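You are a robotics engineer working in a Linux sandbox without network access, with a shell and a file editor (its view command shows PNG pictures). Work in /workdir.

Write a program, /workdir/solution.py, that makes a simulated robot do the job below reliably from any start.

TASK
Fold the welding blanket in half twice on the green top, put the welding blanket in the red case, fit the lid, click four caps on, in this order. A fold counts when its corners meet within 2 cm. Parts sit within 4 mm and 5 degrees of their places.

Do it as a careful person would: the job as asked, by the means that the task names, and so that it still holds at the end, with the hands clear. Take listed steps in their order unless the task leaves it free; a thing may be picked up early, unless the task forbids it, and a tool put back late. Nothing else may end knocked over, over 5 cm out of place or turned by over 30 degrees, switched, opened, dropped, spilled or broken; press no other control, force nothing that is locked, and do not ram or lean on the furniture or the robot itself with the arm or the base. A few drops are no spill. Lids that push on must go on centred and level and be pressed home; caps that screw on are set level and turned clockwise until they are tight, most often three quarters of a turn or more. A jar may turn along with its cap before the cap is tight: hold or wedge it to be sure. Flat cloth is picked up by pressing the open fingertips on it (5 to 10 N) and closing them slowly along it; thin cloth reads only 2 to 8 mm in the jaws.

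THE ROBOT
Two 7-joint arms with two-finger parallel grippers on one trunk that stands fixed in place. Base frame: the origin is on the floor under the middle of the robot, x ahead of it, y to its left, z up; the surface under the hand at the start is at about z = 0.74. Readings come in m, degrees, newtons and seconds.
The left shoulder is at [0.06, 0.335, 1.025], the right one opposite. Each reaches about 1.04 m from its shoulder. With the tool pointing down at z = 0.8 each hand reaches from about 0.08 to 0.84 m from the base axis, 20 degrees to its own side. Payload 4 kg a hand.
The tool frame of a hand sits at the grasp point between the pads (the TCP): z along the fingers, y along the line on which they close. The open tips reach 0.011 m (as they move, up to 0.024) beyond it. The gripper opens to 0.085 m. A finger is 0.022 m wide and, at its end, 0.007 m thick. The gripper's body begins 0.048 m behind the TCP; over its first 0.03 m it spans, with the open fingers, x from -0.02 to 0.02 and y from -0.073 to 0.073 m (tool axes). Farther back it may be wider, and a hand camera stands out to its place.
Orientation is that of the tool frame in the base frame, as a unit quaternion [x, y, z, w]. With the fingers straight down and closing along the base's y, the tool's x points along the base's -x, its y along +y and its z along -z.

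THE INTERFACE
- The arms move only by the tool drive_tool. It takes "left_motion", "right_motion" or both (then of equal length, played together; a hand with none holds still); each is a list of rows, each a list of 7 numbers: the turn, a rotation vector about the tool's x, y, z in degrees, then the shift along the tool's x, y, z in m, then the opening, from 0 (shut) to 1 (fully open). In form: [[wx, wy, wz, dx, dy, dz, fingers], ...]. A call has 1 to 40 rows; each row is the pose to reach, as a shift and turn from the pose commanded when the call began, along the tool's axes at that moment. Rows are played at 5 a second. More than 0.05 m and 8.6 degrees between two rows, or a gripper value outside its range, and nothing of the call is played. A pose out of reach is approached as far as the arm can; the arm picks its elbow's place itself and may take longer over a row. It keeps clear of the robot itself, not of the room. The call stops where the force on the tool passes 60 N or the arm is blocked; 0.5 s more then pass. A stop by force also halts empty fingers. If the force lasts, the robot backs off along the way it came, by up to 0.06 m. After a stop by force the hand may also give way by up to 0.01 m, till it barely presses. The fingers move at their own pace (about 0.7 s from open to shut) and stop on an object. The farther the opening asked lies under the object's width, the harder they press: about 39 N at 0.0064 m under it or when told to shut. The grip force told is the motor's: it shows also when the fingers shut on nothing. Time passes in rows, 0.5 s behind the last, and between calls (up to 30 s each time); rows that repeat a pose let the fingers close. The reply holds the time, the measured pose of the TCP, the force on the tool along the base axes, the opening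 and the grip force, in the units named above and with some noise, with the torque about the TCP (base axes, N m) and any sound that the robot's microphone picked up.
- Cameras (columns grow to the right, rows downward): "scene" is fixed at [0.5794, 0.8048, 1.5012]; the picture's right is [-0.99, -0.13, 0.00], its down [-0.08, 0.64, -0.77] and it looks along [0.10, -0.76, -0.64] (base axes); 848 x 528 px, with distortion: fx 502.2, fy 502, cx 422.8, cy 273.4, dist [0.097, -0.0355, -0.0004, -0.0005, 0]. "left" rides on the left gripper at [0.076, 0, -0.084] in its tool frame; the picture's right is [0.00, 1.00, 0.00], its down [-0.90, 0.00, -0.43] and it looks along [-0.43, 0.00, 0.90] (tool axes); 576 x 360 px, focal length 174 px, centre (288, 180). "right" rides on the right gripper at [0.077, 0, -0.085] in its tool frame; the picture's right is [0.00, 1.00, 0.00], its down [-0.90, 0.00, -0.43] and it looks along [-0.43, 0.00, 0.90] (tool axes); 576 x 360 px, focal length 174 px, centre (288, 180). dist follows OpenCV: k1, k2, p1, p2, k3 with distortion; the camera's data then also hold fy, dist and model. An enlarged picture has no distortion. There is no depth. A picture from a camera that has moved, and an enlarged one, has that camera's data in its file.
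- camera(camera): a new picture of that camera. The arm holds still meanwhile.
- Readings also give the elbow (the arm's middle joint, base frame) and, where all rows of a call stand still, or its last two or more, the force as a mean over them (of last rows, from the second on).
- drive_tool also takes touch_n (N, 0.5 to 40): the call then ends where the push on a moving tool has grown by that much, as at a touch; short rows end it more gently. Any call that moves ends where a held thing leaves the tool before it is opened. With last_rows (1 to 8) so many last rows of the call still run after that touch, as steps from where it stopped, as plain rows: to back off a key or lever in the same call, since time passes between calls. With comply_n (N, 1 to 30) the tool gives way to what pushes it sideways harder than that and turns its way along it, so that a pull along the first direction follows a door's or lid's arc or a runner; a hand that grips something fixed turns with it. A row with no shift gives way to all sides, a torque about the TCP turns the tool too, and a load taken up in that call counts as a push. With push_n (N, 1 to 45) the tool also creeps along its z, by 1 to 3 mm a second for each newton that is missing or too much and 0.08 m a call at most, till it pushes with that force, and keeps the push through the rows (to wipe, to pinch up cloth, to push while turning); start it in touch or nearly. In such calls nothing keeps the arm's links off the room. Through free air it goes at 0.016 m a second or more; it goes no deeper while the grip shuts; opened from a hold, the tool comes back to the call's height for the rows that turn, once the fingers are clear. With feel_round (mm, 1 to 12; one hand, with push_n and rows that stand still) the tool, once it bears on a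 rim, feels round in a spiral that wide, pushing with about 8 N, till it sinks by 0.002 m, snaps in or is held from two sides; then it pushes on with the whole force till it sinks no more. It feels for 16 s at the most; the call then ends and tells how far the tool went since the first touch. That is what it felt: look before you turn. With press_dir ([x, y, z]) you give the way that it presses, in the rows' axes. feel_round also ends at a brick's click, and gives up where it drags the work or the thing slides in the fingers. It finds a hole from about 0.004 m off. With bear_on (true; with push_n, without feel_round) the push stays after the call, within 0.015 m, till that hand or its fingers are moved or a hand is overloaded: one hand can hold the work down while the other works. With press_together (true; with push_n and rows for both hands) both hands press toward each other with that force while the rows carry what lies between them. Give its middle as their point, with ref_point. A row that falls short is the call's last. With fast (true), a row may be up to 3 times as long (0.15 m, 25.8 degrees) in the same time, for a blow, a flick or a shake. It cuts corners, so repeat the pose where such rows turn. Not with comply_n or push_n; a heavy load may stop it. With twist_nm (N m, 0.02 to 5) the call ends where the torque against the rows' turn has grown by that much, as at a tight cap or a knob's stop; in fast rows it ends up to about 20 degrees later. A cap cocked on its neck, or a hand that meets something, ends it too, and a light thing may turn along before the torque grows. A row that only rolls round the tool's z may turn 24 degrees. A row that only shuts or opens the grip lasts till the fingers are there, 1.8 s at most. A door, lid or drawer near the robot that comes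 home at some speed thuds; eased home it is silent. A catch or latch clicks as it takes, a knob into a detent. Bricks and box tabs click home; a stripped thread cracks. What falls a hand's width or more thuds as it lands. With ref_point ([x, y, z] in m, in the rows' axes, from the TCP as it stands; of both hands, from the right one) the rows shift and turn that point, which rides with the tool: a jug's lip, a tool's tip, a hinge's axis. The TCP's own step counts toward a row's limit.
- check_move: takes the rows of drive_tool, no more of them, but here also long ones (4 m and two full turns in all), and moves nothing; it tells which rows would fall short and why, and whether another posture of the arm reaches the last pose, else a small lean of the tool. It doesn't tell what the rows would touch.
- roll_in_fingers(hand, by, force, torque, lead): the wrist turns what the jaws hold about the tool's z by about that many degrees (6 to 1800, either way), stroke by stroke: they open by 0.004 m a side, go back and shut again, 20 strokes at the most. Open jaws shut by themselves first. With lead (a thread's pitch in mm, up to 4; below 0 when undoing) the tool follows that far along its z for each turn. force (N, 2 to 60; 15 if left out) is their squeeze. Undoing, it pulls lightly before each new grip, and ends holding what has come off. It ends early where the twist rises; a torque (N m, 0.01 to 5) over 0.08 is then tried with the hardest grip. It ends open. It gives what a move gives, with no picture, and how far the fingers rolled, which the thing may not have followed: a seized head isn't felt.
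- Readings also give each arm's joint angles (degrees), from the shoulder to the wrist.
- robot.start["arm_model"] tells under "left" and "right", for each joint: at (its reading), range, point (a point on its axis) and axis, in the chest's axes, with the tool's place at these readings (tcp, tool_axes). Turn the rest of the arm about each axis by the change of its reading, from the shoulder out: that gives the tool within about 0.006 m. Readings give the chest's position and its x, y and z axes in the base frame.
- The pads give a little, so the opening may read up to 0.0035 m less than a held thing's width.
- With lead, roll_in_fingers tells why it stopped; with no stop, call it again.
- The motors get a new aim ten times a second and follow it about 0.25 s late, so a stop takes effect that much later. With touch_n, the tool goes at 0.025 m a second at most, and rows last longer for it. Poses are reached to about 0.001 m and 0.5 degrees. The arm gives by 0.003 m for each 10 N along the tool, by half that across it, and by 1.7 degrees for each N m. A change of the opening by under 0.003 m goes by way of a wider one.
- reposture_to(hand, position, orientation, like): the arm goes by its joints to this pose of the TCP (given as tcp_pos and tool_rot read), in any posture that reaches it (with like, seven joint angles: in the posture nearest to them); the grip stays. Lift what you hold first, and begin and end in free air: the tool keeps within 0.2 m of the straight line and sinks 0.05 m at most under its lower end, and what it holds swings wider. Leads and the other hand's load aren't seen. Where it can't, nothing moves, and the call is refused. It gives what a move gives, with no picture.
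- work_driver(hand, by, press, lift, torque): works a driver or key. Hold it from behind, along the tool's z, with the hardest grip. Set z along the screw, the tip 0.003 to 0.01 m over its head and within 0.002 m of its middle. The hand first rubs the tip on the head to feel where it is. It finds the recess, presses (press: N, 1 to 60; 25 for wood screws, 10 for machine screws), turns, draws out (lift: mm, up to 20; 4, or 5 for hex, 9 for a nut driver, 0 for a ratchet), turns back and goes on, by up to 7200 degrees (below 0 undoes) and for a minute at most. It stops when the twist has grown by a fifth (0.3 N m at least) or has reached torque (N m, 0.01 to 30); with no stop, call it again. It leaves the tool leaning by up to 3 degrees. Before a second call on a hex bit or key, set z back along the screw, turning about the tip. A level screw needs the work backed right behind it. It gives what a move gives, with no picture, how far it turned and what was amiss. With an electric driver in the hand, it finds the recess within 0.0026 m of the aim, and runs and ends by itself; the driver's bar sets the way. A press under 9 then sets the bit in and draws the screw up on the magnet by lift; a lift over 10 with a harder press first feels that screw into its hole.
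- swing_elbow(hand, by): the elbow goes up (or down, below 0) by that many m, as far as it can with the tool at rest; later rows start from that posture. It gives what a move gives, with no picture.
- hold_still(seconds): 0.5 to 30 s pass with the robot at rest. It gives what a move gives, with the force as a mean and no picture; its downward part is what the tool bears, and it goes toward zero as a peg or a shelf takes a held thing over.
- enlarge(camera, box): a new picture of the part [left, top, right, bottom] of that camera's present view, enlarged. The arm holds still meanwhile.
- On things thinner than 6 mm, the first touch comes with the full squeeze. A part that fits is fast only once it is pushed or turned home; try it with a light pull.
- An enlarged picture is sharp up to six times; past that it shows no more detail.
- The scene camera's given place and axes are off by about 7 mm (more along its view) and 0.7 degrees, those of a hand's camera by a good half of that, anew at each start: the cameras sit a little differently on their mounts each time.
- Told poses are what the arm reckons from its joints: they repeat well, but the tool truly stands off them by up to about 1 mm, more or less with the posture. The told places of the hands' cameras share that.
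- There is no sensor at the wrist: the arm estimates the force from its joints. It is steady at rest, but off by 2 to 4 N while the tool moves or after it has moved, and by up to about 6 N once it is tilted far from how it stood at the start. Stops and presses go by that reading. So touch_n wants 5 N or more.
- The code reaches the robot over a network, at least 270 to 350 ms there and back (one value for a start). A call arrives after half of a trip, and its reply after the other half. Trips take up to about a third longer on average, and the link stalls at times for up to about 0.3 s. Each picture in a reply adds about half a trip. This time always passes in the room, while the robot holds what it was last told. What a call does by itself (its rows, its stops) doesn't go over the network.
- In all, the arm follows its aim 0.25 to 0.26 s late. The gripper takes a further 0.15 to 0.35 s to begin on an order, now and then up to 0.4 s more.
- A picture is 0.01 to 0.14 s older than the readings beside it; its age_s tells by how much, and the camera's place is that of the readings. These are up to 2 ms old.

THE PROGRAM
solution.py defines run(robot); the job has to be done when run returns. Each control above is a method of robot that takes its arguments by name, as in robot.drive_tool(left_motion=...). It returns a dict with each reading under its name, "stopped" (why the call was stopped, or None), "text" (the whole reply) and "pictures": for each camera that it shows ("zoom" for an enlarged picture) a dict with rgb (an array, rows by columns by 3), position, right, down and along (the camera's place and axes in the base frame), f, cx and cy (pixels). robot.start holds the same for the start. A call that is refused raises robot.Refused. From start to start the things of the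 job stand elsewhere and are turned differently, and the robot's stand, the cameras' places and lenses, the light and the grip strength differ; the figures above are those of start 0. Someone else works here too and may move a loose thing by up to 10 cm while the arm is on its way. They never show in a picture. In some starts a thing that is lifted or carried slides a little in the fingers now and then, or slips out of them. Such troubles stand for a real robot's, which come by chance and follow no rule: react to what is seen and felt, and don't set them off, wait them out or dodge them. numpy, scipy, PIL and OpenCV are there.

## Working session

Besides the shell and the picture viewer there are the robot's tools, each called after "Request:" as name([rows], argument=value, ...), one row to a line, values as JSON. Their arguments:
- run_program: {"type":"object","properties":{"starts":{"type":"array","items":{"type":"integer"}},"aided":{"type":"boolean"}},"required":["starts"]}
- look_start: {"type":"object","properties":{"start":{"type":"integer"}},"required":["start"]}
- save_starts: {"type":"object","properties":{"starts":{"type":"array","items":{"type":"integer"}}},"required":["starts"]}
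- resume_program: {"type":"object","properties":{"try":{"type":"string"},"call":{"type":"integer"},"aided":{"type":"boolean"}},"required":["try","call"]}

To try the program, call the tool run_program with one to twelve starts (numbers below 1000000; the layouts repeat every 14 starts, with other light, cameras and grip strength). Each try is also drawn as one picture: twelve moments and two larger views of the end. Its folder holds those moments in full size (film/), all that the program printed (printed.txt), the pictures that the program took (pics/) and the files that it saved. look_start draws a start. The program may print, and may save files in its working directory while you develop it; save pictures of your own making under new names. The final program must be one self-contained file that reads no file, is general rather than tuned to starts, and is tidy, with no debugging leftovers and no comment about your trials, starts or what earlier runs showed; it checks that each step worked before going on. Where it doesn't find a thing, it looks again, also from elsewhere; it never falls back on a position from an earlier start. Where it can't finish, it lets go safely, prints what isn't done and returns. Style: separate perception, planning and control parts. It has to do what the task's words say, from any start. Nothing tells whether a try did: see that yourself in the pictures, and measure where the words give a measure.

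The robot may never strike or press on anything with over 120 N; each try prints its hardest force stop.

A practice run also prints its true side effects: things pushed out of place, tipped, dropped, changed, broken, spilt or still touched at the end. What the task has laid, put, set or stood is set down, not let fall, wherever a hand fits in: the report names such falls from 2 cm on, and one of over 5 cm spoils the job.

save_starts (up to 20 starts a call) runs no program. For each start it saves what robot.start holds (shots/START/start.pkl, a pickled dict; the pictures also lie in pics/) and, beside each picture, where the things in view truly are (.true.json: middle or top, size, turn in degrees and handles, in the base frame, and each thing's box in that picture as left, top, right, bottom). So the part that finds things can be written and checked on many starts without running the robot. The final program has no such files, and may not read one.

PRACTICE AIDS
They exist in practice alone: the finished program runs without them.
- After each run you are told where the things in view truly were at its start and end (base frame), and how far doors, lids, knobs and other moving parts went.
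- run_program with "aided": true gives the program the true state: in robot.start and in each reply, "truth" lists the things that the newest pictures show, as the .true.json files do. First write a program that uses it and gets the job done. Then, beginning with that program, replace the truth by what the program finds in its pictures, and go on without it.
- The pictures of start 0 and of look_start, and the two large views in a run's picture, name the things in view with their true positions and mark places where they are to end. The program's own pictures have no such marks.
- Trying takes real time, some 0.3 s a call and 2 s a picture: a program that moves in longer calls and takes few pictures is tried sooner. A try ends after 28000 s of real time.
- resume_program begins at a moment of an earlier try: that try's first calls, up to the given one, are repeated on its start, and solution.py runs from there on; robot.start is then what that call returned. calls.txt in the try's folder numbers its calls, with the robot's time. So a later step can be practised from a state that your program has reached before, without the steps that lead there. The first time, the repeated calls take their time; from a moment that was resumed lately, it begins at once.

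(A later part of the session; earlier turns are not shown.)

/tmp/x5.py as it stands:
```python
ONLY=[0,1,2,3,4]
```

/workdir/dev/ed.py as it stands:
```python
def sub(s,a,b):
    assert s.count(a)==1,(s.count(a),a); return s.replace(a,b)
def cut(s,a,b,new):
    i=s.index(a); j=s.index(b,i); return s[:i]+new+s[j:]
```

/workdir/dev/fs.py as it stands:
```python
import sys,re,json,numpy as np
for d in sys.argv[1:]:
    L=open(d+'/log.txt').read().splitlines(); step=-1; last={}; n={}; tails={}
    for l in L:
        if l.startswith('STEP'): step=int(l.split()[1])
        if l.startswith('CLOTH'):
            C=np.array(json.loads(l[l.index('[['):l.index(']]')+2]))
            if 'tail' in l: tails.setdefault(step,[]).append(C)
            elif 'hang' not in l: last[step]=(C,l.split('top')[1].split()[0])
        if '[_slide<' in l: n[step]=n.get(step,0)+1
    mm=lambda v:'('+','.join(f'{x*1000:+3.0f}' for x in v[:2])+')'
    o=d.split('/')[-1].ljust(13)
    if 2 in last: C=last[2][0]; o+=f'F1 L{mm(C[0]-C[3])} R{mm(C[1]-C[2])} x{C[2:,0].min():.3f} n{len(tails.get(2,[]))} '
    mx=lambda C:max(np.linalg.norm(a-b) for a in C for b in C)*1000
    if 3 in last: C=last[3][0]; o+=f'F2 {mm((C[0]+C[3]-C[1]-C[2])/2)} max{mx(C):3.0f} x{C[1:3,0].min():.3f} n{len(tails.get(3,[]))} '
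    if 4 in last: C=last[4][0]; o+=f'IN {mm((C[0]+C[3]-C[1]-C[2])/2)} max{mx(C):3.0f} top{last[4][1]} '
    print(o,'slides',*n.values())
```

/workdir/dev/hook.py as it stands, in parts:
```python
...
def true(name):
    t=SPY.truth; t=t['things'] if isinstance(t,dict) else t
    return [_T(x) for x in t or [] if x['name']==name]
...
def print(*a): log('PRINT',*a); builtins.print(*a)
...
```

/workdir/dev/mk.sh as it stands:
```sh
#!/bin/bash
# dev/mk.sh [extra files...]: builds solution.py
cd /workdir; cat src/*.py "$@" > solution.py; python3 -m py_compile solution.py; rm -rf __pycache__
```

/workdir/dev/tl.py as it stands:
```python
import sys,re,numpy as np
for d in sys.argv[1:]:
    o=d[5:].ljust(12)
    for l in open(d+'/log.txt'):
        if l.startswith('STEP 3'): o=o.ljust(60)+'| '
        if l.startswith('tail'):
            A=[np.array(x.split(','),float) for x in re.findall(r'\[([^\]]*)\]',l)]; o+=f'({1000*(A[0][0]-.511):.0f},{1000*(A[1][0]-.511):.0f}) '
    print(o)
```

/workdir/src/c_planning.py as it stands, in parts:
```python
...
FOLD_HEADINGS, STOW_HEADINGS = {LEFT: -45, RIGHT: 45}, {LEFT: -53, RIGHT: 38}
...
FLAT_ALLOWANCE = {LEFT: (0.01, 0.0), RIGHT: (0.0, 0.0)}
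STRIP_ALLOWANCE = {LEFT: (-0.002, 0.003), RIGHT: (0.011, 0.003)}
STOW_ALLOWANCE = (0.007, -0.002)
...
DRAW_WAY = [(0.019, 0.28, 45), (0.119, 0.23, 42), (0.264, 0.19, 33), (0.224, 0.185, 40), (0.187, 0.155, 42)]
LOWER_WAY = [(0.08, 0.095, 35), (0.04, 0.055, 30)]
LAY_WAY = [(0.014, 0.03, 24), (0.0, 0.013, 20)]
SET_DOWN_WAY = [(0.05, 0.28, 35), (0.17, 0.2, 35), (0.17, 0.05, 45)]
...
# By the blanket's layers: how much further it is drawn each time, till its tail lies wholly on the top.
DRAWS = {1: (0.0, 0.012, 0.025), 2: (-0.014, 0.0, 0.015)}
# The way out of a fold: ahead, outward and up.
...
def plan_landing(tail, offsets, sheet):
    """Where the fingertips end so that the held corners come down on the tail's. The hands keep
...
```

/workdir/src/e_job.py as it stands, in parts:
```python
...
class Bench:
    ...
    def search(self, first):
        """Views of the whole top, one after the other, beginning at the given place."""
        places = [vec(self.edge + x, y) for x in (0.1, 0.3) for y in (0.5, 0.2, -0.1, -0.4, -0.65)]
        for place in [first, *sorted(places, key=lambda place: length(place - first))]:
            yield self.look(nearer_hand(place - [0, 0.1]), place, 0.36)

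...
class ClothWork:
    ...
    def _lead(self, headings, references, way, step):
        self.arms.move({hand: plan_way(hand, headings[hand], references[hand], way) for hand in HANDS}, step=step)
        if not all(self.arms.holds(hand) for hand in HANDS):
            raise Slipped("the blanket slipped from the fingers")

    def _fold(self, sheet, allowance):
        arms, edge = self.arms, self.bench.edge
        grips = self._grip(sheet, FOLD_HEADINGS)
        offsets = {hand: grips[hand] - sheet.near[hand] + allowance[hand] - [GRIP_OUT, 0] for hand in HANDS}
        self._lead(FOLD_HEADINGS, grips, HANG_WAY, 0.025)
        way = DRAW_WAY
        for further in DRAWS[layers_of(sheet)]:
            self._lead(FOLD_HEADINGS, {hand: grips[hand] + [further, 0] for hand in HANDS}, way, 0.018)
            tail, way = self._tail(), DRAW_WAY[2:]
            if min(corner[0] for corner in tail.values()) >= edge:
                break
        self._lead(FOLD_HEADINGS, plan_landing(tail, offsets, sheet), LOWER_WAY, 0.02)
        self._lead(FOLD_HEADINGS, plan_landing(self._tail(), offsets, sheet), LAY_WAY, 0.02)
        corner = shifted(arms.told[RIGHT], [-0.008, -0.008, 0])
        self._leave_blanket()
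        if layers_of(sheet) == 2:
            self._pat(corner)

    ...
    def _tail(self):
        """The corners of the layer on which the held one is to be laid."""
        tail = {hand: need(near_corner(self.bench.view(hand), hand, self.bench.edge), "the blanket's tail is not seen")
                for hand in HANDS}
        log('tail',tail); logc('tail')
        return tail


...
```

Request:
run_program(starts=[30,34,54,57,59,60,61,63], aided=true)

```text
start 30: the program ran to its end; ended at 371 s after 148 calls; force stops 0; side effects: none; picture: runs/066_start30/film.png
truly, at the start (base frame, m): welding blanket middle [0.723, -0.067, 0.741], its own corners [[0.513, 0.132, 0.741], [0.529, -0.269, 0.741], [0.926, -0.259, 0.741], [0.91, 0.141, 0.741]], 100% lying open; green top top [0.87, -0.05, 0.74], turned -90.0 degrees; blanket case top [0.715, -0.435, 0.744], turned -90.0 degrees; case lid middle [0.76, 0.354, 0.758], turned -6.0 degrees; black cap middle [0.563, 0.335, 0.748], turned 173.0 degrees; black cap middle [0.553, 0.262, 0.748], turned 1.0 degrees; black cap middle [0.534, 0.177, 0.748], turned -104.0 degrees; black cap middle [0.559, 0.464, 0.748], turned -56.0 degrees
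truly, at the end (base frame, m): welding blanket middle [0.713, -0.434, 0.748], its own corners [[0.62, -0.52, 0.75], [0.618, -0.518, 0.745], [0.619, -0.524, 0.747], [0.617, -0.518, 0.748]], 25% lying open; green top top [0.87, -0.05, 0.74], turned -90.0 degrees; blanket case top [0.715, -0.435, 0.744], turned -90.0 degrees; case lid middle [0.76, 0.354, 0.758], turned -6.0 degrees; black cap middle [0.563, 0.335, 0.748], turned 173.0 degrees; black cap middle [0.534, 0.177, 0.748], turned -104.0 degrees; black cap middle [0.559, 0.464, 0.748], turned -56.0 degrees; red case middle [0.715, -0.435, 0.773], turned -90.0 degrees
The job is done.

start 34: the program ran to its end; ended at 386 s after 158 calls; force stops 0; side effects: none; picture: runs/066_start34/film.png
truly, at the start (base frame, m): welding blanket middle [0.774, -0.01, 0.741], its own corners [[0.575, 0.201, 0.741], [0.569, -0.201, 0.741], [0.966, -0.214, 0.741], [0.973, 0.187, 0.741]], 100% lying open; green top top [0.87, 0.0, 0.74], turned -90.0 degrees; blanket case top [0.715, -0.385, 0.744], turned -90.0 degrees; case lid middle [0.767, 0.382, 0.758], turned 8.0 degrees; black cap middle [0.561, 0.417, 0.748], turned 135.0 degrees; black cap middle [0.552, 0.225, 0.748], turned -50.0 degrees; black cap middle [0.58, 0.365, 0.748], turned 39.0 degrees; black cap middle [0.543, 0.318, 0.748], turned -54.0 degrees
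truly, at the end (base frame, m): welding blanket middle [0.714, -0.39, 0.749], its own corners [[0.622, -0.478, 0.75], [0.623, -0.485, 0.745], [0.625, -0.489, 0.746], [0.62, -0.477, 0.748]], 26% lying open; green top top [0.87, 0.0, 0.74], turned -90.0 degrees; blanket case top [0.715, -0.385, 0.744], turned -90.0 degrees; case lid middle [0.767, 0.382, 0.758], turned 8.0 degrees; black cap middle [0.561, 0.417, 0.748], turned 135.0 degrees; black cap middle [0.593, 0.285, 0.748], turned -43.0 degrees; black cap middle [0.58, 0.365, 0.748], turned 39.0 degrees; black cap middle [0.543, 0.318, 0.748], turned -54.0 degrees; red case middle [0.715, -0.385, 0.773], turned -90.0 degrees
The job is done.

start 54: the program ran to its end; ended at 378 s after 154 calls; force stops 0; side effects: none; picture: runs/066_start54/film.png
truly, at the start (base frame, m): welding blanket middle [0.767, -0.128, 0.741], its own corners [[0.558, 0.073, 0.741], [0.571, -0.329, 0.741], [0.969, -0.322, 0.741], [0.956, 0.079, 0.741]], 100% lying open; green top top [0.87, -0.1, 0.74], turned -90.0 degrees; blanket case top [0.715, -0.485, 0.744], turned -90.0 degrees; case lid middle [0.774, 0.3, 0.758], turned -90.0 degrees; black cap middle [0.547, 0.131, 0.748], turned -64.0 degrees; black cap middle [0.671, 0.117, 0.748], turned 170.0 degrees; black cap middle [0.567, 0.279, 0.748], turned -137.0 degrees; black cap middle [0.585, 0.427, 0.748], turned 105.0 degrees
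truly, at the end (base frame, m): welding blanket middle [0.713, -0.491, 0.748], its own corners [[0.624, -0.587, 0.751], [0.621, -0.58, 0.745], [0.623, -0.586, 0.747], [0.62, -0.584, 0.749]], 26% lying open; green top top [0.87, -0.1, 0.74], turned -90.0 degrees; blanket case top [0.715, -0.485, 0.744], turned -90.0 degrees; case lid middle [0.774, 0.3, 0.758], turned -90.0 degrees; black cap middle [0.547, 0.131, 0.748], turned -64.0 degrees; black cap middle [0.571, 0.204, 0.748], turned 175.0 degrees; black cap middle [0.567, 0.279, 0.748], turned -137.0 degrees; black cap middle [0.585, 0.427, 0.748], turned 105.0 degrees; red case middle [0.715, -0.485, 0.773], turned -90.0 degrees
The job is done.

start 57: the program ran to its end; ended at 382 s after 142 calls; force stops 0; side effects: none; picture: runs/066_start57/film.png
truly, at the start (base frame, m): welding blanket middle [0.775, 0.091, 0.741], its own corners [[0.578, 0.303, 0.741], [0.569, -0.099, 0.741], [0.966, -0.114, 0.741], [0.975, 0.287, 0.741]], 100% lying open; green top top [0.87, 0.1, 0.74], turned -90.0 degrees; blanket case top [0.715, -0.285, 0.744], turned -90.0 degrees; case lid middle [0.76, 0.515, 0.758], turned 0.0 degrees; black cap middle [0.538, 0.43, 0.748], turned -79.0 degrees; black cap middle [0.583, 0.421, 0.748], turned 61.0 degrees; black cap middle [0.583, 0.555, 0.748], turned -127.0 degrees; black cap middle [0.547, 0.373, 0.748], turned 109.0 degrees
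truly, at the end (base frame, m): welding blanket middle [0.714, -0.286, 0.748], its own corners [[0.622, -0.378, 0.75], [0.621, -0.37, 0.745], [0.624, -0.384, 0.747], [0.619, -0.383, 0.749]], 26% lying open; green top top [0.87, 0.1, 0.74], turned -90.0 degrees; blanket case top [0.715, -0.285, 0.744], turned -90.0 degrees; case lid middle [0.76, 0.515, 0.758], turned 0.0 degrees; black cap middle [0.538, 0.43, 0.748], turned -79.0 degrees; black cap middle [0.583, 0.421, 0.748], turned 61.0 degrees; black cap middle [0.583, 0.555, 0.748], turned -127.0 degrees; black cap middle [0.547, 0.373, 0.748], turned 109.0 degrees
The job is done.

start 59: the program ran to its end; ended at 353 s after 141 calls; force stops 0; side effects: none; picture: runs/066_start59/film.png
truly, at the start (base frame, m): welding blanket middle [0.76, 0.0, 0.741], its own corners [[0.55, 0.2, 0.741], [0.563, -0.201, 0.741], [0.961, -0.194, 0.741], [0.948, 0.207, 0.741]], 100% lying open; green top top [0.87, 0.0, 0.74], turned -90.0 degrees; blanket case top [0.715, -0.385, 0.744], turned -90.0 degrees; case lid middle [0.761, 0.382, 0.758], turned -86.0 degrees; black cap middle [0.566, 0.231, 0.748], turned 158.0 degrees; black cap middle [0.544, 0.284, 0.748], turned 124.0 degrees; black cap middle [0.531, 0.501, 0.748], turned 142.0 degrees; black cap middle [0.568, 0.396, 0.748], turned -152.0 degrees; red case middle [0.715, -0.385, 0.773], turned -90.0 degrees
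truly, at the end (base frame, m): welding blanket middle [0.713, -0.385, 0.748], its own corners [[0.621, -0.472, 0.751], [0.618, -0.467, 0.745], [0.618, -0.474, 0.747], [0.619, -0.468, 0.748]], 25% lying open; blanket case top [0.715, -0.385, 0.744], turned -90.0 degrees; case lid middle [0.761, 0.382, 0.758], turned -86.0 degrees; black cap middle [0.566, 0.231, 0.748], turned 158.0 degrees; black cap middle [0.544, 0.284, 0.748], turned 124.0 degrees; black cap middle [0.531, 0.501, 0.748], turned 142.0 degrees; black cap middle [0.568, 0.396, 0.748], turned -152.0 degrees; red case middle [0.715, -0.385, 0.773], turned -90.0 degrees
The job is done.

start 60: the program ran to its end; ended at 346 s after 143 calls; force stops 0; side effects: none; picture: runs/066_start60/film.png
truly, at the start (base frame, m): welding blanket middle [0.741, -0.014, 0.741], its own corners [[0.522, 0.175, 0.741], [0.556, -0.225, 0.741], [0.953, -0.197, 0.741], [0.918, 0.202, 0.741]], 100% lying open; green top top [0.87, 0.0, 0.74], turned -90.0 degrees; blanket case top [0.715, -0.385, 0.744], turned -90.0 degrees; case lid middle [0.771, 0.431, 0.758], turned -90.0 degrees; black cap middle [0.571, 0.295, 0.748], turned 29.0 degrees; black cap middle [0.68, 0.226, 0.748], turned 118.0 degrees; black cap middle [0.583, 0.382, 0.748], turned -35.0 degrees; black cap middle [0.738, 0.247, 0.748], turned -61.0 degrees; red case middle [0.715, -0.385, 0.773], turned -90.0 degrees
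truly, at the end (base frame, m): welding blanket middle [0.715, -0.385, 0.748], its own corners [[0.62, -0.47, 0.75], [0.623, -0.48, 0.745], [0.623, -0.481, 0.747], [0.62, -0.469, 0.748]], 26% lying open; green top top [0.87, 0.0, 0.74], turned -90.0 degrees; blanket case top [0.715, -0.385, 0.744], turned -90.0 degrees; case lid middle [0.771, 0.431, 0.758], turned -90.0 degrees; black cap middle [0.571, 0.295, 0.748], turned 29.0 degrees; black cap middle [0.68, 0.226, 0.748], turned 118.0 degrees; black cap middle [0.583, 0.382, 0.748], turned -35.0 degrees; black cap middle [0.738, 0.247, 0.748], turned -61.0 degrees; red case middle [0.715, -0.385, 0.773], turned -90.0 degrees
The job is done.

start 61: the program ran to its end; ended at 365 s after 142 calls; force stops 0; side effects: none; picture: runs/066_start61/film.png
truly, at the start (base frame, m): welding blanket middle [0.757, -0.017, 0.741], its own corners [[0.569, 0.203, 0.741], [0.543, -0.197, 0.741], [0.939, -0.23, 0.741], [0.965, 0.17, 0.741]], 100% lying open; green top top [0.87, 0.0, 0.74], turned -90.0 degrees; blanket case top [0.715, -0.385, 0.744], turned -90.0 degrees; case lid middle [0.757, 0.378, 0.758], turned -174.0 degrees; black cap middle [0.553, 0.28, 0.748], turned 63.0 degrees; black cap middle [0.581, 0.429, 0.748], turned 166.0 degrees; black cap middle [0.579, 0.328, 0.748], turned -141.0 degrees; black cap middle [0.587, 0.487, 0.748], turned 91.0 degrees; red case middle [0.715, -0.385, 0.773], turned -90.0 degrees
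truly, at the end (base frame, m): welding blanket middle [0.712, -0.391, 0.748], its own corners [[0.62, -0.481, 0.751], [0.621, -0.482, 0.745], [0.621, -0.487, 0.747], [0.617, -0.481, 0.749]], 26% lying open; green top top [0.87, 0.0, 0.74], turned -90.0 degrees; blanket case top [0.715, -0.385, 0.744], turned -90.0 degrees; case lid middle [0.757, 0.378, 0.758], turned -174.0 degrees; black cap middle [0.553, 0.28, 0.748], turned 63.0 degrees; black cap middle [0.581, 0.429, 0.748], turned 166.0 degrees; black cap middle [0.579, 0.328, 0.748], turned -141.0 degrees; black cap middle [0.587, 0.487, 0.748], turned 91.0 degrees; red case middle [0.715, -0.385, 0.773], turned -90.0 degrees
The job is done.

start 63: the program ran to its end; ended at 351 s after 141 calls; force stops 0; side effects: none; picture: runs/066_start63/film.png
truly, at the start (base frame, m): welding blanket middle [0.776, 0.008, 0.741], its own corners [[0.571, 0.213, 0.741], [0.576, -0.189, 0.741], [0.974, -0.19, 0.741], [0.969, 0.211, 0.744]], 100% lying open; green top top [0.87, 0.0, 0.74], turned -90.0 degrees; blanket case top [0.715, -0.385, 0.744], turned -90.0 degrees; case lid middle [0.778, 0.442, 0.758], turned 169.0 degrees; black cap middle [0.568, 0.316, 0.748], turned -48.0 degrees; black cap middle [0.572, 0.364, 0.748], turned 37.0 degrees; black cap middle [0.613, 0.228, 0.748], turned -64.0 degrees; black cap middle [0.558, 0.452, 0.748], turned -134.0 degrees
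truly, at the end (base frame, m): welding blanket middle [0.71, -0.39, 0.748], its own corners [[0.619, -0.486, 0.75], [0.613, -0.471, 0.745], [0.616, -0.481, 0.746], [0.614, -0.485, 0.748]], 27% lying open; green top top [0.87, 0.0, 0.74], turned -90.0 degrees; blanket case top [0.715, -0.385, 0.744], turned -90.0 degrees; case lid middle [0.778, 0.442, 0.758], turned 169.0 degrees; black cap middle [0.568, 0.316, 0.748], turned -48.0 degrees; black cap middle [0.572, 0.364, 0.748], turned 37.0 degrees; black cap middle [0.558, 0.452, 0.748], turned -134.0 degrees; red case middle [0.715, -0.385, 0.773], turned -90.0 degrees
The job is done.
```

```bash
cd /workdir && python3 dev/fs.py runs/066*; python3 dev/tl.py runs/064* runs/066*; cat dev/gs.py; python3 dev/gs.py runs/066*
```

```text
066_start30  F1 L( -2, -2) R( +1, +3) x0.517 n2 F2 ( -1, -2) max 10 x0.535 n4 IN ( +0, +2) max  6 top0.77  slides 1 1 1
066_start34  F1 L( -4, -1) R( +0, +3) x0.534 n2 F2 ( -4,+11) max 18 x0.548 n4 IN ( -3,+10) max 13 top0.774  slides 1 2 1
066_start54  F1 L( -1, -1) R( +1, +2) x0.530 n2 F2 ( -2, -2) max 10 x0.542 n3 IN ( +0, -2) max 10 top0.775  slides 1 1 1
066_start57  F1 L( +6, -4) R( +3, +3) x0.508 n2 F2 ( -1, -3) max 15 x0.521 n3 IN ( -2, -4) max 14 top0.769  slides 1 2 1
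066_start59  F1 L( -1, -2) R( -1, +3) x0.516 n2 F2 ( +1, +0) max  9 x0.544 n3 IN ( +2, +1) max  8 top0.77  slides 1 1 1
066_start60  F1 L( +0, -2) R( +1, +4) x0.526 n2 F2 ( -3, +7) max 11 x0.530 n3 IN ( -3,+11) max 12 top0.768  slides 1 1 1
066_start61  F1 L( +1, -4) R( -1, +3) x0.518 n2 F2 ( -4, +3) max  8 x0.538 n3 IN ( -2, +4) max  7 top0.771  slides 1 1 1
066_start63  F1 L( +0, -4) R( +2, +0) x0.520 n2 F2 ( -1, -7) max 15 x0.540 n3 IN ( +2,-10) max 17 top0.77  slides 1 1 1
064_start15 (-4,-10) (10,18) (10,18)                        | (-7,-7) (2,18) (10,20) 
064_start16 (-2,-8) (17,23) (17,23)                         | | (-2,13) (3,17) (9,17) 
064_start27 (-3,-6) (13,24) (14,24)                         | (-10,-11) (15,32) (21,32) 
064_start30 (-5,-5) (-14,-12) (26,28) (26,28)               | | (-9,-10) (12,28) (18,29) 
064_start34 (-8,-6) (6,25) (8,24)                           | (-12,-3) (7,36) (13,38) 
064_start51 (-3,-7) (17,24) (18,24)                         | (-8,8) (2,17) (7,17) 
064_start54 (-5,-10) (4,9) (5,8)                            | (-22,-17) (9,24) (14,25) 
064_start8  (-2,-6) (-1,-2) (30,26) (30,27)                 | (-25,-17) (17,25) (22,26) 
066_start30 (3,24) (4,25)                                   | (-10,-8) (-5,19) (-1,22) (9,22) 
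066_start34 (22,30) (24,29)                                 | (-15,7) (0,20) (16,34) (22,37) 
066_start54 (16,27) (17,26)                                 | (-32,-15) (12,29) (19,29) 
066_start57 (1,3) (1,3)                                     | (-3,4) (-0,9) (7,10) 
066_start59 (4,27) (5,27)                                   | (-8,-13) (16,29) (22,31) 
066_start60 (16,32) (15,32)                                 | (-5,8) (1,14) (6,17) 
066_start61 (13,13) (13,12)                                 | (-29,-13) (12,24) (16,24) 
066_start63 (8,32) (10,30)                                  | (-9,-7) (5,30) (13,28) 
import glob,re,json,sys,numpy as np
R={2:[],3:[],4:[]}
for d in sys.argv[1:]:
    step=0;C=None
    for l in open(d+'/log.txt'):
        if l.startswith('STEP'): step=int(l.split()[1])
        if l.startswith('CLOTH measure'): C=np.array(json.loads(l[l.index('[['):l.index(']]')+2]))
        if '[_lead<_grip' in l and C is not None and step in R:
            w=[round(1000*float(x),1) for x in re.findall(r' w([\d.]+) ',l)]
            N=C[C[:,0]<.53]; R[step].append((int(round(1000*(.741-N[:,2].min()))),[int(round(1000*(.511-x))) for x in N[:,0]],w,d[5:].replace('start','')))
for k in R:
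    print('step',k,'(droop, out, widths)'); print('; '.join(' '.join(str(x).replace(' ','') for x in r) for r in sorted(R[k])))
step 2 (droop, out, widths)
11 [19,16] [1.8,1.8] 066_34; 12 [18,16] [1.9,1.9] 066_60; 12 [20,14] [1.7,1.7] 066_61; 13 [17,16] [2.0,2.0] 066_63; 13 [19,16] [1.7,2.0] 066_59; 14 [17,16] [2.0,2.0] 066_30; 14 [18,16] [2.0,1.5] 066_54; 17 [21,15] [2.0,2.0] 066_57
step 3 (droop, out, widths)
5 [19,22] [2.5,2.7] 066_63; 7 [17,18] [2.4,2.4] 066_34; 7 [18,20] [2.3,2.3] 066_61; 7 [19,19] [2.2,2.2] 066_60; 7 [19,20] [2.3,2.3] 066_59; 8 [18,21] [2.3,2.9] 066_57; 8 [20,21] [2.5,2.7] 066_30; 8 [21,21] [2.4,2.4] 066_54
step 4 (droop, out, widths)
7 [21,15,18,22] [4.1,4.1] 066_60; 9 [18,16,17,20] [4.1,4.1] 066_59; 9 [20,17,19,23] [4.5,4.5] 066_30; 10 [24,19,20,24] [3.8,3.8] 066_34; 10 [24,19,21,24] [4.8,4.0] 066_54; 11 [22,18,19,23] [4.3,4.3] 066_57; 11 [23,20,22,26] [4.5,4.5] 066_63; 11 [24,19,20,25] [4.0,4.0] 066_61
```

```bash
cd /workdir && awk '/^STEP 3/,/^STEP 4/' runs/066_start34/log.txt | cut -c1-330
```

```text
STEP 3 fold it in half again after call 76
RECKON 0.5 0.23
RECKON 0.6 0.08
77 [follow<travel<_measure] t=166.2 r=223 l [0.5908 0.1751 0.9487] F[0.7, 0.8, -1.5] w0.0 g32 J[-1, 30, -28, 84, 18, 56, 44] | r [ 0.5905 -0.2326  0.9489] F[1.8, -1.0, -0.8] w0.0 g32 J[-8, 28, -28, 87, 17, 55, 50]
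RECKON 0.8 0.2
RECKON 0.1 0.15
78 [picture<view<_measure] camera left
79 [picture<view<_measure] camera right
Sheet([0.1988 0.4025] near [0.5329 0.1733] [ 0.534  -0.2298] far [0.7348 0.1679] [ 0.7296 -0.2341])
CLOTH measure [[0.535, 0.171, 0.742], [0.534, -0.226, 0.742], [0.534, -0.229, 0.741], [0.539, 0.172, 0.741]] top 0.757 open 0.52 [4, 3, 397, 401, 400, 398]
RECKON 0.8 0.2
RECKON 0.1 0.15
80 [follow<travel<_slide] t=171.5 r=228 l [0.6358 0.0893 0.7652] F[0.8, 0.5, -0.7] w0.0 g32 J[-9, 53, -35, 96, 25, 15, 69] | r [ 0.63   -0.1506  0.765 ] F[1.1, -2.0, -0.5] w0.0 g32 J[3, 44, -13, 108, -10, 0, -16]
RECKON 0.3 0.27
RECKON 0.3 0.13
81 [touch<_slide<_present] t=175.1 r=234 l [0.6368 0.089  0.7463] F[-1.0, 0.7, 0.2] w0.0 g33 J[-8, 55, -33, 96, 26, 12, 69] !! ["stopped in row 13 (left hand): the force on the tool changed by as much as was asked; the commanded pose now lies on the row's line, as far along as the tool got"]
82 [touch<_slide<_present] t=178.4 r=242 r [ 0.6298 -0.1503  0.7491] F[-0.3, -1.7, -0.1] w0.0 g33 J[2, 46, -14, 108, -10, -2, -15] !! ["stopped in row 12 (right hand): the force on the tool changed by as much as was asked; the commanded pose now lies on the row's line, as far along as the tool got"]
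83 [_slide<_present<_double] t=187.3 r=269 l [ 0.5714 -0.017   0.7719] F[-0.5, -0.6, 0.1] w0.0 g32 J[16, 46, -16, 102, -23, 7, 7] | r [ 0.8118 -0.0154  0.7714] F[1.1, -1.3, -1.5] w0.0 g32 J[11, 65, -23, 55, 26, 33, 41]
84 [_slide<_present<_double] t=188.3 r=270 l [ 0.5708 -0.0166  0.7809] F[0.7, -0.5, -0.3] w0.0 g32 J[16, 45, -15, 101, -23, 8, 6] | r [ 0.8123 -0.0155  0.7803] F[1.5, -1.3, -0.1] w0.0 g32 J[11, 65, -23, 54, 25, 34, 41]
RECKON 2.0 0.11
RECKON 1.1 0.23
85 [follow<travel<_measure] t=192.0 r=275 l [0.5897 0.1762 0.9496] F[-0.2, -0.4, -0.4] w0.0 g32 J[8, 28, -12, 85, 7, 55, 52] | r [ 0.5902 -0.2327  0.9485] F[0.7, -2.2, -0.2] w0.0 g32 J[-8, 29, -28, 87, 18, 55, 50]
RECKON 2.0 0.13
RECKON 0.7 0.27
86 [follow<travel<_measure] t=193.1 r=276 l [0.592  0.1753 0.9483] F[-0.5, 0.3, -1.1] w0.0 g32 J[8, 28, -12, 85, 7, 55, 52]
87 [picture<view<_measure] camera left
88 [picture<view<_measure] camera right
Sheet([0.4052 0.194 ] near [0.4924 0.0703] [ 0.4951 -0.1208] far [0.9028 0.0864] [ 0.8947 -0.1105])
CLOTH measure [[0.494, -0.12, 0.738], [0.889, -0.113, 0.743], [0.892, -0.112, 0.741], [0.493, -0.116, 0.734]] top 0.757 open 0.51 [5, 3, 395, 399, 398, 396]
89 [_reposture<reposture<_grip] t=200.7 r=282 l [0.5529 0.1158 0.911 ] F[0.5, 0.4, -1.6] w0.0 g32 J[-18, 40, -22, 137, 43, -52, 94]
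90 [_reposture<reposture<_grip] t=207.1 r=287 r [ 0.5527 -0.1656  0.9109] F[-0.3, -0.2, -3.1] w0.0 g32 J[-28, 41, -23, 136, 54, -51, 91]
91 [picture<view<_grip] camera left
corner [0.4956 0.0699]
92 [picture<view<_grip] camera right
corner [ 0.4942 -0.12  ]
93 [_grip<_fold<_double] t=211.2 r=291 l [0.4987 0.098  0.7377] F[-1.0, 0.2, -1.2] w0.0592 g0 J[-11, 82, -15, 138, 40, -87, 130] | r [ 0.4974 -0.1482  0.7372] F[0.1, -0.8, -2.4] w0.0598 g0 J[-23, 81, -13, 137, 50, -79, 131]
94 [_grip<_fold<_double] t=213.9 r=292 l [0.5081 0.0386 0.7367] F[0.4, 0.1, -1.6] w0.0592 g0 J[-3, 82, -22, 135, 29, -86, 130] | r [ 0.5078 -0.0886  0.7369] F[-1.2, -0.3, -2.8] w0.0598 g0 J[-14, 83, -20, 136, 39, -81, 133]
95 [_grip<_fold<_double] t=215.9 r=297 l [0.5006 0.0426 0.7431] F[-1.8, -4.4, 7.3] w0.0024 g39 J[-4, 83, -21, 136, 31, -88, 130] | r [ 0.5014 -0.0925  0.7435] F[1.6, 5.2, 7.3] w0.0028 g40 J[-15, 83, -19, 137, 41, -83, 134]
96 [_lead<_grip<_fold] t=217.4 r=302 l [0.5029 0.0429 0.7914] F[-0.8, -7.8, -1.8] w0.0024 g40 J[-9, 62, -29, 138, 22, -59, 113] | r [ 0.5034 -0.093   0.7911] F[0.8, 6.4, -1.6] w0.0024 g40 J[-18, 61, -27, 139, 32, -56, 112]
97 [_lead<_fold<_double] t=222.8 r=322 l [0.4702 0.0438 1.0316] F[-0.9, -7.7, -0.1] w0.0024 g40 J[-45, 36, -85, 110, 13, 29, 79] | r [ 0.4704 -0.0936  1.0322] F[-1.1, 6.2, -0.6] w0.0024 g40 J[-53, 44, -94, 111, 24, 35, 73]
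98 [_lead<_fold<_double] t=228.7 r=340 l [0.684  0.0431 0.8961] F[-1.4, -6.1, -0.8] w0.0024 g40 J[-23, 62, -64, 83, 26, 30, 91] | r [ 0.6841 -0.0936  0.8959] F[0.1, 5.0, 0.7] w0.0024 g40 J[-31, 67, -73, 83, 37, 36, 87]
99 [picture<view<_tail] camera left
100 [picture<view<_tail] camera right
tail {'left': ([0.4962, 0.0735]), 'right': ([ 0.5183, -0.1218])}
CLOTH tail [[0.683, -0.119, 0.908], [0.517, -0.114, 0.741], [0.516, -0.122, 0.742], [0.68, -0.114, 0.908]] top 0.911 open 0.31 [5, 8, 235, 233, 235, 233]
101 [_lead<_fold<_double] t=233.2 r=355 l [0.6981 0.043  0.8958] F[-0.3, -5.1, 0.0] w0.0024 g40 J[-22, 63, -64, 79, 26, 32, 92] | r [ 0.698  -0.0934  0.8962] F[-0.5, 5.2, -0.7] w0.0024 g40 J[-30, 69, -74, 80, 38, 39, 88]
102 [picture<view<_tail] camera left
103 [picture<view<_tail] camera right
tail {'left': ([0.5113, 0.0745]), 'right': ([ 0.5307, -0.1206])}
CLOTH tail [[0.697, -0.12, 0.908], [0.53, -0.113, 0.741], [0.529, -0.121, 0.742], [0.695, -0.114, 0.908]] top 0.911 open 0.3 [6, 8, 236, 234, 236, 234]
104 [_lead<_fold<_double] t=237.7 r=368 l [0.7132 0.043  0.8963] F[-0.1, -5.8, -1.5] w0.0024 g39 J[-21, 65, -64, 75, 26, 35, 93] | r [ 0.7129 -0.0936  0.896 ] F[-1.0, 5.7, -1.6] w0.0024 g40 J[-29, 70, -74, 76, 38, 41, 88]
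105 [picture<view<_tail] camera left
106 [picture<view<_tail] camera right
tail {'left': ([0.5271, 0.0755]), 'right': ([ 0.5455, -0.1197])}
CLOTH tail [[0.712, -0.119, 0.908], [0.545, -0.112, 0.741], [0.544, -0.12, 0.742], [0.71, -0.114, 0.908]] top 0.911 open 0.3 [5, 8, 236, 234, 236, 234]
107 [_lead<_fold<_double] t=241.5 r=383 l [0.5736 0.0466 0.7962] F[2.3, -11.4, -4.5] w0.0024 g40 J[-19, 57, -41, 117, 31, -18, 91] | r [ 0.5985 -0.0882  0.7945] F[-8.6, 5.4, -7.1] w0.0024 g40 J[-27, 60, -45, 113, 49, -10, 80]
108 [picture<view<_tail] camera left
109 [picture<view<_tail] camera right
tail {'left': ([0.5334, 0.0783]), 'right': ([ 0.548 , -0.1158])}
CLOTH tail [[0.597, -0.111, 0.81], [0.545, -0.112, 0.741], [0.544, -0.12, 0.742], [0.595, -0.105, 0.809]] top 0.812 open 0.27 [6, 8, 86, 85, 86, 84]
110 [_lead<_fold<_double] t=244.3 r=396 l [0.5412 0.0535 0.7541] F[2.0, -7.7, -1.5] w0.0024 g40 J[-11, 63, -28, 128, 28, -47, 105] | r [ 0.5635 -0.0853  0.7538] F[-1.0, 4.5, -2.0] w0.0024 g40 J[-16, 62, -26, 124, 39, -42, 98]
111 [_leave_blanket<_fold<_double] t=245.8 r=399 l [0.54   0.0514 0.754 ] F[1.2, -2.2, -0.6] w0.0024 g40 J[-11, 63, -28, 128, 27, -47, 105] | r [ 0.5645 -0.0845  0.7539] F[-1.3, 0.0, 0.2] w0.0024 g40 J[-16, 62, -26, 124, 38, -42, 98]
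112 [_leave_blanket<_fold<_double] t=247.2 r=402 l [0.5396 0.0514 0.7679] F[-1.0, -0.2, -1.2] w0.0283 g0 J[-11, 61, -29, 129, 27, -46, 104]
113 [_leave_blanket<_fold<_double] t=251.7 r=410 l [0.5101 0.1106 0.9031] F[0.1, -0.7, -0.9] w0.0283 g0 J[-34, 39, -46, 135, 39, -27, 88]
114 [_leave_blanket<_fold<_double] t=253.2 r=412 r [ 0.5644 -0.0856  0.768 ] F[-0.5, -0.5, -3.0] w0.0283 g0 J[-16, 60, -27, 125, 38, -41, 96]
115 [_leave_blanket<_fold<_double] t=257.6 r=416 r [ 0.5352 -0.1456  0.9034] F[-0.3, 0.0, -1.8] w0.0283 g0 J[-39, 40, -45, 130, 58, -23, 73]
116 [_pat<_fold<_double] t=260.7 r=417 r [ 0.5566 -0.0975  0.7691] F[-0.8, -0.6, -2.2] w0.0 g32 J[-17, 59, -25, 127, 40, -43, 95]
117 [touch<_pat<_fold] t=264.0 r=421 r [ 0.5579 -0.0976  0.7519] F[-1.5, -1.7, 0.2] w0.0 g32 J[-16, 62, -24, 126, 40, -44, 98] !! ["stopped in row 12 (right hand): the force on the tool changed by as much as was asked; the commanded pose now lies on the row's line, as far along as the tool got"]
118 [_pat<_fold<_double] t=267.3 r=424 r [ 0.5339 -0.1461  0.9021] F[-0.1, -1.4, -2.1] w0.0283 g0 J[-38, 40, -44, 131, 57, -24, 74]
RECKON 0.9 0.27
119 [_reposture<reposture<travel] t=272.5 r=426 l [0.5805 0.1869 0.9491] F[-0.1, -0.1, -1.5] w0.0283 g0 J[-3, 29, -29, 87, 18, 55, 45]
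RECKON 1.6 0.34
120 [_reposture<reposture<travel] t=277.5 r=429 r [ 0.5794 -0.221   0.9493] F[-0.7, -2.2, -0.4] w0.0283 g0 J[-8, 28, -30, 89, 18, 55, 48]
121 [follow<travel<_measure] t=279.5 r=430 l [0.5914 0.1865 0.9486] F[0.8, 0.3, 0.0] w0.0 g28 J[-3, 30, -29, 85, 18, 56, 45] | r [ 0.5907 -0.2215  0.9483] F[-0.1, -1.8, -0.6] w0.0 g29 J[-8, 29, -30, 87, 18, 55, 48]
RECKON 0.5 0.24
RECKON 0.8 0.23
122 [picture<view<_measure] camera left
123 [picture<view<_measure] camera right
Sheet([0.1991 0.1989] near [0.5207 0.0723] [ 0.5482 -0.1238] far [0.7215 0.0904] [ 0.7443 -0.108 ])
CLOTH measure [[0.544, -0.111, 0.745], [0.548, -0.116, 0.741], [0.548, -0.123, 0.742], [0.543, -0.106, 0.744]] top 0.771 open 0.26 [5, 7, 7, 17, 13, 11]
STEP 4 put it in the case after call 123
```

```bash
cd /workdir && grep -n "def near_corner" -A48 src/b_perception.py; grep -n "def find_sheet" -A62 src/b_perception.py
```

```text
206:def near_corner(view, hand, edge):
207-    """The blanket's corner nearest to the robot on the hand's side, or None."""
208-    outline = cloth_outline(view, edge)
209-    return corner_of(outline, 135 * SIDE[hand]) if len(outline) > 50 else None
210-
211-
212-def find_sheet(views, edge):
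213-    """The blanket, each half of it taken from the view of the hand above; None if it is not seen."""
214-    middle = np.mean([view.origin[1] for view in views.values()])
215-    halves = {hand: cloth_outline(view, edge) for hand, view in views.items()}
216-    outline = np.vstack([half[SIDE[hand] * (half[:, 1] - middle) > -0.03] for hand, half in halves.items()])
217-    if len(outline) < 150:
218-        return None
219-    _, bounds, yaw = cv2.minAreaRect(outline.astype(np.float32))
220-    near, far = ({hand: corner_of(outline, wrap(yaw, 90) + angle * SIDE[hand]) for hand in HANDS}
221-                 for angle in (135, 45))
222-    ahead = (far[LEFT] + far[RIGHT] - near[LEFT] - near[RIGHT]) / 2
223-    across = (near[LEFT] + far[LEFT] - near[RIGHT] - far[RIGHT]) / 2
224-    return Sheet(np.mean([*near.values(), *far.values()], 0), vec(length(ahead), length(across)), near, far, bounds)
225-
226-
227-def unrolled(sheet, sides, edge):
228-    """The sheet with corners that droop over the edge put where its sides' lengths would lay them."""
229-    near = dict(sheet.near)
230-    for hand in HANDS:
231-        side = near[hand] - sheet.far[hand]
232-        if near[hand][0] < edge:
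233-            near[hand] = sheet.far[hand] + side * max(1.0, sides[hand] / length(side))
234-    depth = np.mean([length(near[hand] - sheet.far[hand]) for hand in HANDS])
235-    return sheet._replace(near=near, size=vec(depth, sheet.size[1]))
236-
237-
238-def layers_of(sheet):
239-    """1, 2 or 4 if the sheet has the outline of the blanket folded so; else None."""
240-    for layers, shape in {1: (1, 1), 2: (0.5, 1), 4: (0.5, 0.5)}.items():
241-        size = np.multiply(shape, BLANKET_SIDE)
242-        if np.abs(np.sort(sheet.size) - size).max() < 0.018 and (np.sort(sheet.bounds) - size).max() < 0.025:
243-            return layers
244-    return None
245-
246-
247-def box_distance(points, half_sizes):
248-    beyond = np.abs(points) - half_sizes
249-    return length(np.maximum(beyond, 0)) + np.minimum(beyond.max(-1), 0)
250-
251-
252-def plate_distance(plate, points):
253-    """How far points lie outside (above 0) or inside the outline that lid and case share."""
254-    local = np.abs(spin(np.asarray(points) - plate.centre, -plate.yaw))
212:def find_sheet(views, edge):
213-    """The blanket, each half of it taken from the view of the hand above; None if it is not seen."""
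214-    middle = np.mean([view.origin[1] for view in views.values()])
215-    halves = {hand: cloth_outline(view, edge) for hand, view in views.items()}
216-    outline = np.vstack([half[SIDE[hand] * (half[:, 1] - middle) > -0.03] for hand, half in halves.items()])
217-    if len(outline) < 150:
218-        return None
219-    _, bounds, yaw = cv2.minAreaRect(outline.astype(np.float32))
220-    near, far = ({hand: corner_of(outline, wrap(yaw, 90) + angle * SIDE[hand]) for hand in HANDS}
221-                 for angle in (135, 45))
222-    ahead = (far[LEFT] + far[RIGHT] - near[LEFT] - near[RIGHT]) / 2
223-    across = (near[LEFT] + far[LEFT] - near[RIGHT] - far[RIGHT]) / 2
224-    return Sheet(np.mean([*near.values(), *far.values()], 0), vec(length(ahead), length(across)), near, far, bounds)
225-
226-
227-def unrolled(sheet, sides, edge):
228-    """The sheet with corners that droop over the edge put where its sides' lengths would lay them."""
229-    near = dict(sheet.near)
230-    for hand in HANDS:
231-        side = near[hand] - sheet.far[hand]
232-        if near[hand][0] < edge:
233-            near[hand] = sheet.far[hand] + side * max(1.0, sides[hand] / length(side))
234-    depth = np.mean([length(near[hand] - sheet.far[hand]) for hand in HANDS])
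235-    return sheet._replace(near=near, size=vec(depth, sheet.size[1]))
236-
237-
238-def layers_of(sheet):
239-    """1, 2 or 4 if the sheet has the outline of the blanket folded so; else None."""
240-    for layers, shape in {1: (1, 1), 2: (0.5, 1), 4: (0.5, 0.5)}.items():
241-        size = np.multiply(shape, BLANKET_SIDE)
242-        if np.abs(np.sort(sheet.size) - size).max() < 0.018 and (np.sort(sheet.bounds) - size).max() < 0.025:
243-            return layers
244-    return None
245-
246-
247-def box_distance(points, half_sizes):
248-    beyond = np.abs(points) - half_sizes
249-    return length(np.maximum(beyond, 0)) + np.minimum(beyond.max(-1), 0)
250-
251-
252-def plate_distance(plate, points):
253-    """How far points lie outside (above 0) or inside the outline that lid and case share."""
254-    local = np.abs(spin(np.asarray(points) - plate.centre, -plate.yaw))
255-    return np.minimum(box_distance(local, PLATE_HALF), box_distance(local - [STUDS[0, 0], 0], [EAR_HALF, EAR_REACH]))
256-
257-
258-def studs_of(plate):
259-    return plate.centre + spin(STUDS, plate.yaw)
260-
261-
262-def red_things(view):
263-    """The red regions that stand on the top, the largest first."""
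264-    labels, _ = ndimage.label(ndimage.binary_opening(view.red))
265-    table = on_table(view)
266-    regions = [filled(view, labels == label) for label in 1 + np.flatnonzero(np.bincount(labels.ravel())[1:] > 2000)]
267-    return sorted((region for region in regions if table[region].mean() > 0.4), key=np.sum, reverse=True)
268-
269-
270-def find_handle(view, region):
271-    """The pixel in the middle of the black handle on a red region and the handle's yaw, or None."""
272-    black = region & ~view.red & ~view.orange & (view.light < 0.75 * np.median(view.light[region]))
273-    labels, count = ndimage.label(ndimage.binary_opening(black))
274-    for label in range(1, count + 1):
```

```bash
cd /workdir && cat > dev/yerr.py <<'E'
import sys,re,json,numpy as np
rows=[]
print('run | near meas, true(0,3) | tail: meas first/last, true(1,2) | held rel hand (0,3) | hand y lay | final held rel hand | final tail - tail true | err')
for d in sys.argv[1:]:
    L=open(d+'/log.txt').read().splitlines(); step=-1; S=[]
    for l in L:
        if l.startswith('STEP'):
            step=int(l.split()[1])
            if step==3: S=[]
        if step==3: S.append(l)
    C=lambda l:np.array(json.loads(l[l.index('[['):l.index(']]')+2]))*1000
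    ig=max(i for i,l in enumerate(S) if '[_lead<_grip' in l)
    sh=[l for l in S[:ig] if l.startswith('Sheet')][-1]
    A=[np.array(x.split(),float)*1000 for x in re.findall(r'\[([^\]]*)\]',sh)]
    near=A[2][1]; Cn=C([l for l in S[:ig] if l.startswith('CLOTH')][-1])
    cr=[np.array(re.findall(r'\[([^\]]*)\]',l)[0].split(),float)*1000 for l in S[:ig] if l.startswith('corner')][-1][1]
    H=np.argsort(Cn[:,0])[:2]; T=np.argsort(Cn[:,0])[2:]; H=sorted(H);T=sorted(T)
    tails=[[np.array(x.split(','),float)*1000 for x in re.findall(r'\[([^\]]*)\]',l)] for l in S if l.startswith('tail')]
    Ct=[C(l) for l in S if l.startswith('CLOTH tail')]
    hy=lambda l:float(re.search(r'r \[([^\]]*)\]',l).group(1).split()[1])*1000
    leads=[l for l in S if '[_lead<_fold' in l]
    hd=hy(leads[-3]); hl=hy(leads[-1])
    Cf=C([l for l in S if l.startswith('CLOTH measure')][-1])
    f=lambda v:'('+','.join(f'{x:+3.0f}' for x in np.atleast_1d(v))+')'
    t=Ct[-1][T,1]
    print(d[5:].replace('start','').ljust(7),'near-true',f(near-Cn[H,1]),'cor',f(cr-near),'| tailmeas-mid',f([tails[-2][1][1]-t.mean(),tails[-1][1][1]-t.mean()]),'shear',f(t[0]-t[1]),'| held',f(Ct[-2][H,1]-hd),'move',f(hl-hd),'fin',f(Cf[H,1]-hl),'tailmove',f(Cf[T,1]-t),'err',f(Cf[H,1].mean()-Cf[T,1].mean()),'nomove',f(Ct[-2][H,1].mean()-t.mean()),'skew',f(tails[-1][1][0]-tails[-1][0][0]))
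E
python3 dev/yerr.py runs/064* runs/065* runs/066*
```

```text
run | near meas, true(0,3) | tail: meas first/last, true(1,2) | held rel hand (0,3) | hand y lay | final held rel hand | final tail - tail true | err
064_15  near-true ( +2, -0) cor ( +0) | tailmeas-mid ( -1, -4) shear ( +8) | held (-28,-25) move ( -6) fin (-29,-27) tailmove ( -2, -1) err ( +0) nomove ( +8) skew (+10)
064_16  near-true ( -2, -3) cor ( -0) | tailmeas-mid ( -3, -5) shear ( +6) | held (-18,-14) move (-15) fin (-23,-22) tailmove ( +0, -1) err ( +1) nomove (+22) skew ( +8)
064_27  near-true ( -1, -4) cor ( -0) | tailmeas-mid ( -4, -4) shear ( +7) | held (-25,-23) move (-12) fin (-29,-27) tailmove ( -1, -1) err ( +0) nomove (+16) skew (+11)
064_30  near-true ( -3, -2) cor ( -0) | tailmeas-mid ( -2, -1) shear ( +6) | held (-20,-23) move (-15) fin (-24,-26) tailmove ( -1, +0) err ( +2) nomove (+20) skew (+11)
064_34  near-true ( -1, -6) cor ( +1) | tailmeas-mid ( -4, -2) shear ( +8) | held (-26,-19) move ( -9) fin (-27,-21) tailmove ( -2, -2) err ( +6) nomove (+14) skew (+26)
064_51  near-true ( +2, -4) cor ( -1) | tailmeas-mid ( -1, -1) shear ( +5) | held (-26,-21) move (-13) fin (-29,-25) tailmove ( +0, +0) err ( +2) nomove (+18) skew (+11)
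064_54  near-true ( -1, -2) cor ( -1) | tailmeas-mid ( -2, -2) shear ( +3) | held (-23,-23) move ( -9) fin (-28,-28) tailmove ( -2, -3) err ( +4) nomove (+14) skew (+11)
064_8   near-true ( +0, +1) cor ( -1) | tailmeas-mid ( -3, -3) shear ( +9) | held (-27,-27) move (-13) fin (-30,-31) tailmove ( +0, +0) err ( -3) nomove (+14) skew ( +4)
065_30  near-true ( -3, -1) cor ( -0) | tailmeas-mid ( -3, -2) shear ( +6) | held (-21,-21) move (-10) fin (-24,-24) tailmove ( -1, -1) err ( +4) nomove (+17) skew (+10)
065_34  near-true ( -1, -3) cor ( +1) | tailmeas-mid ( -3, +1) shear ( +6) | held (-25,-22) move (+10) fin (-27,-24) tailmove ( -2, -2) err ( +8) nomove ( -2) skew (+12)
065_54  near-true ( -1, -4) cor ( -0) | tailmeas-mid ( -6, -6) shear (+13) | held (-27,-23) move ( -7) fin (-31,-27) tailmove ( -2, -2) err ( -2) nomove ( +6) skew (+11)
065_57  near-true ( -5, -2) cor ( -1) | tailmeas-mid ( -7, -7) shear (+12) | held (-21,-22) move ( -4) fin (-24,-26) tailmove ( -1, +0) err ( -2) nomove ( +6) skew ( +5)
065_59  near-true ( -2, -2) cor ( -2) | tailmeas-mid ( -4,-13) shear ( +7) | held (-25,-23) move (-18) fin (-26,-25) tailmove ( +0, +0) err ( -9) nomove (+10) skew ( +6)
065_60  near-true ( -1, -3) cor ( -0) | tailmeas-mid ( -4, +2) shear ( +6) | held (-26,-22) move ( -6) fin (-26,-23) tailmove ( -2, -2) err (+10) nomove (+15) skew (+17)
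065_61  near-true ( -4, -3) cor ( -2) | tailmeas-mid ( -5, -0) shear ( +7) | held (-23,-24) move ( +2) fin (-24,-24) tailmove ( -1, -1) err ( +6) nomove ( +4) skew ( +8)
065_63  near-true ( -1, -3) cor ( +0) | tailmeas-mid ( -5, -6) shear (+10) | held (-26,-23) move ( -3) fin (-25,-22) tailmove ( -2, -2) err ( +2) nomove ( +2) skew ( +6)
066_30  near-true ( +0, -2) cor ( +0) | tailmeas-mid ( -5, -4) shear (+11) | held (-26,-23) move (-16) fin (-28,-25) tailmove ( +0, +1) err ( -2) nomove (+17) skew (+14)
066_34  near-true ( -1, -5) cor ( +1) | tailmeas-mid ( -4, +0) shear ( +8) | held (-25,-20) move ( +8) fin (-26,-21) tailmove ( -4, -3) err (+11) nomove ( -0) skew (+15)
066_54  near-true ( -0, -2) cor ( -1) | tailmeas-mid ( -5, -5) shear (+10) | held (-26,-22) move (-11) fin (-29,-26) tailmove ( -1, -1) err ( -2) nomove (+12) skew (+10)
066_57  near-true ( -7, -2) cor ( -0) | tailmeas-mid ( -8, -8) shear (+15) | held (-21,-24) move ( +1) fin (-21,-25) tailmove ( +1, +1) err ( -2) nomove ( -2) skew ( +3)
066_59  near-true ( -0, -4) cor ( -1) | tailmeas-mid ( -6, -8) shear ( +9) | held (-26,-21) move (-11) fin (-28,-22) tailmove ( -3, -3) err ( +0) nomove ( +9) skew (+10)
066_60  near-true ( -1, -2) cor ( -1) | tailmeas-mid ( -4, -0) shear ( +6) | held (-24,-23) move ( -0) fin (-28,-26) tailmove ( -3, -3) err ( +7) nomove ( +8) skew (+11)
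066_61  near-true ( -2, -2) cor ( -2) | tailmeas-mid ( -5, -4) shear ( +7) | held (-23,-23) move ( -4) fin (-25,-25) tailmove ( -1, -1) err ( +2) nomove ( +8) skew ( +8)
066_63  near-true ( -2, -3) cor ( -0) | tailmeas-mid ( -5,-10) shear (+13) | held (-25,-23) move (-27) fin (-28,-27) tailmove ( -1, +0) err ( -8) nomove (+22) skew (+15)
```

```bash
cd /workdir && python3 - <<'E'
import sys; sys.path.insert(0,'dev')
from ed import *
p='src/e_job.py'; s=open(p).read()
s=sub(s,'''        self._lead(FOLD_HEADINGS, plan_landing(tail, offsets, sheet), LOWER_WAY, 0.02)
        self._lead(FOLD_HEADINGS, plan_landing(self._tail(), offsets, sheet), LAY_WAY, 0.02)
''','''        self._lead(FOLD_HEADINGS, plan_landing(tail, offsets, sheet), LAY_WAY, 0.02)
''')
open(p,'w').write(s)
p='src/c_planning.py'; s=open(p).read()
s=sub(s,'''LOWER_WAY = [(0.08, 0.095, 35), (0.04, 0.055, 30)]
LAY_WAY = [(0.014''','''LAY_WAY = [(0.08, 0.095, 35), (0.04, 0.055, 30), (0.014''')
s=sub(s,"STRIP_ALLOWANCE = {LEFT: (-0.002, 0.003), RIGHT: (0.011, 0.003)}","STRIP_ALLOWANCE = {LEFT: (0.004, 0.002), RIGHT: (0.012, 0.002)}")
s=sub(s,"2: (-0.014, 0.0, 0.015)}","2: (-0.005, 0.005, 0.018)}")
open(p,'w').write(s)
E
sed -i 's/tails\[-2\]\[1\]\[1\]-t.mean(),//; s/hd=hy(leads\[-3\])/hd=hy(leads[-2])/; s/Ct\[-2\]/Ct[-1]/g' dev/yerr.py
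dev/mk.sh dev/hook.py /tmp/x5.py
```

```text
(no output)
```

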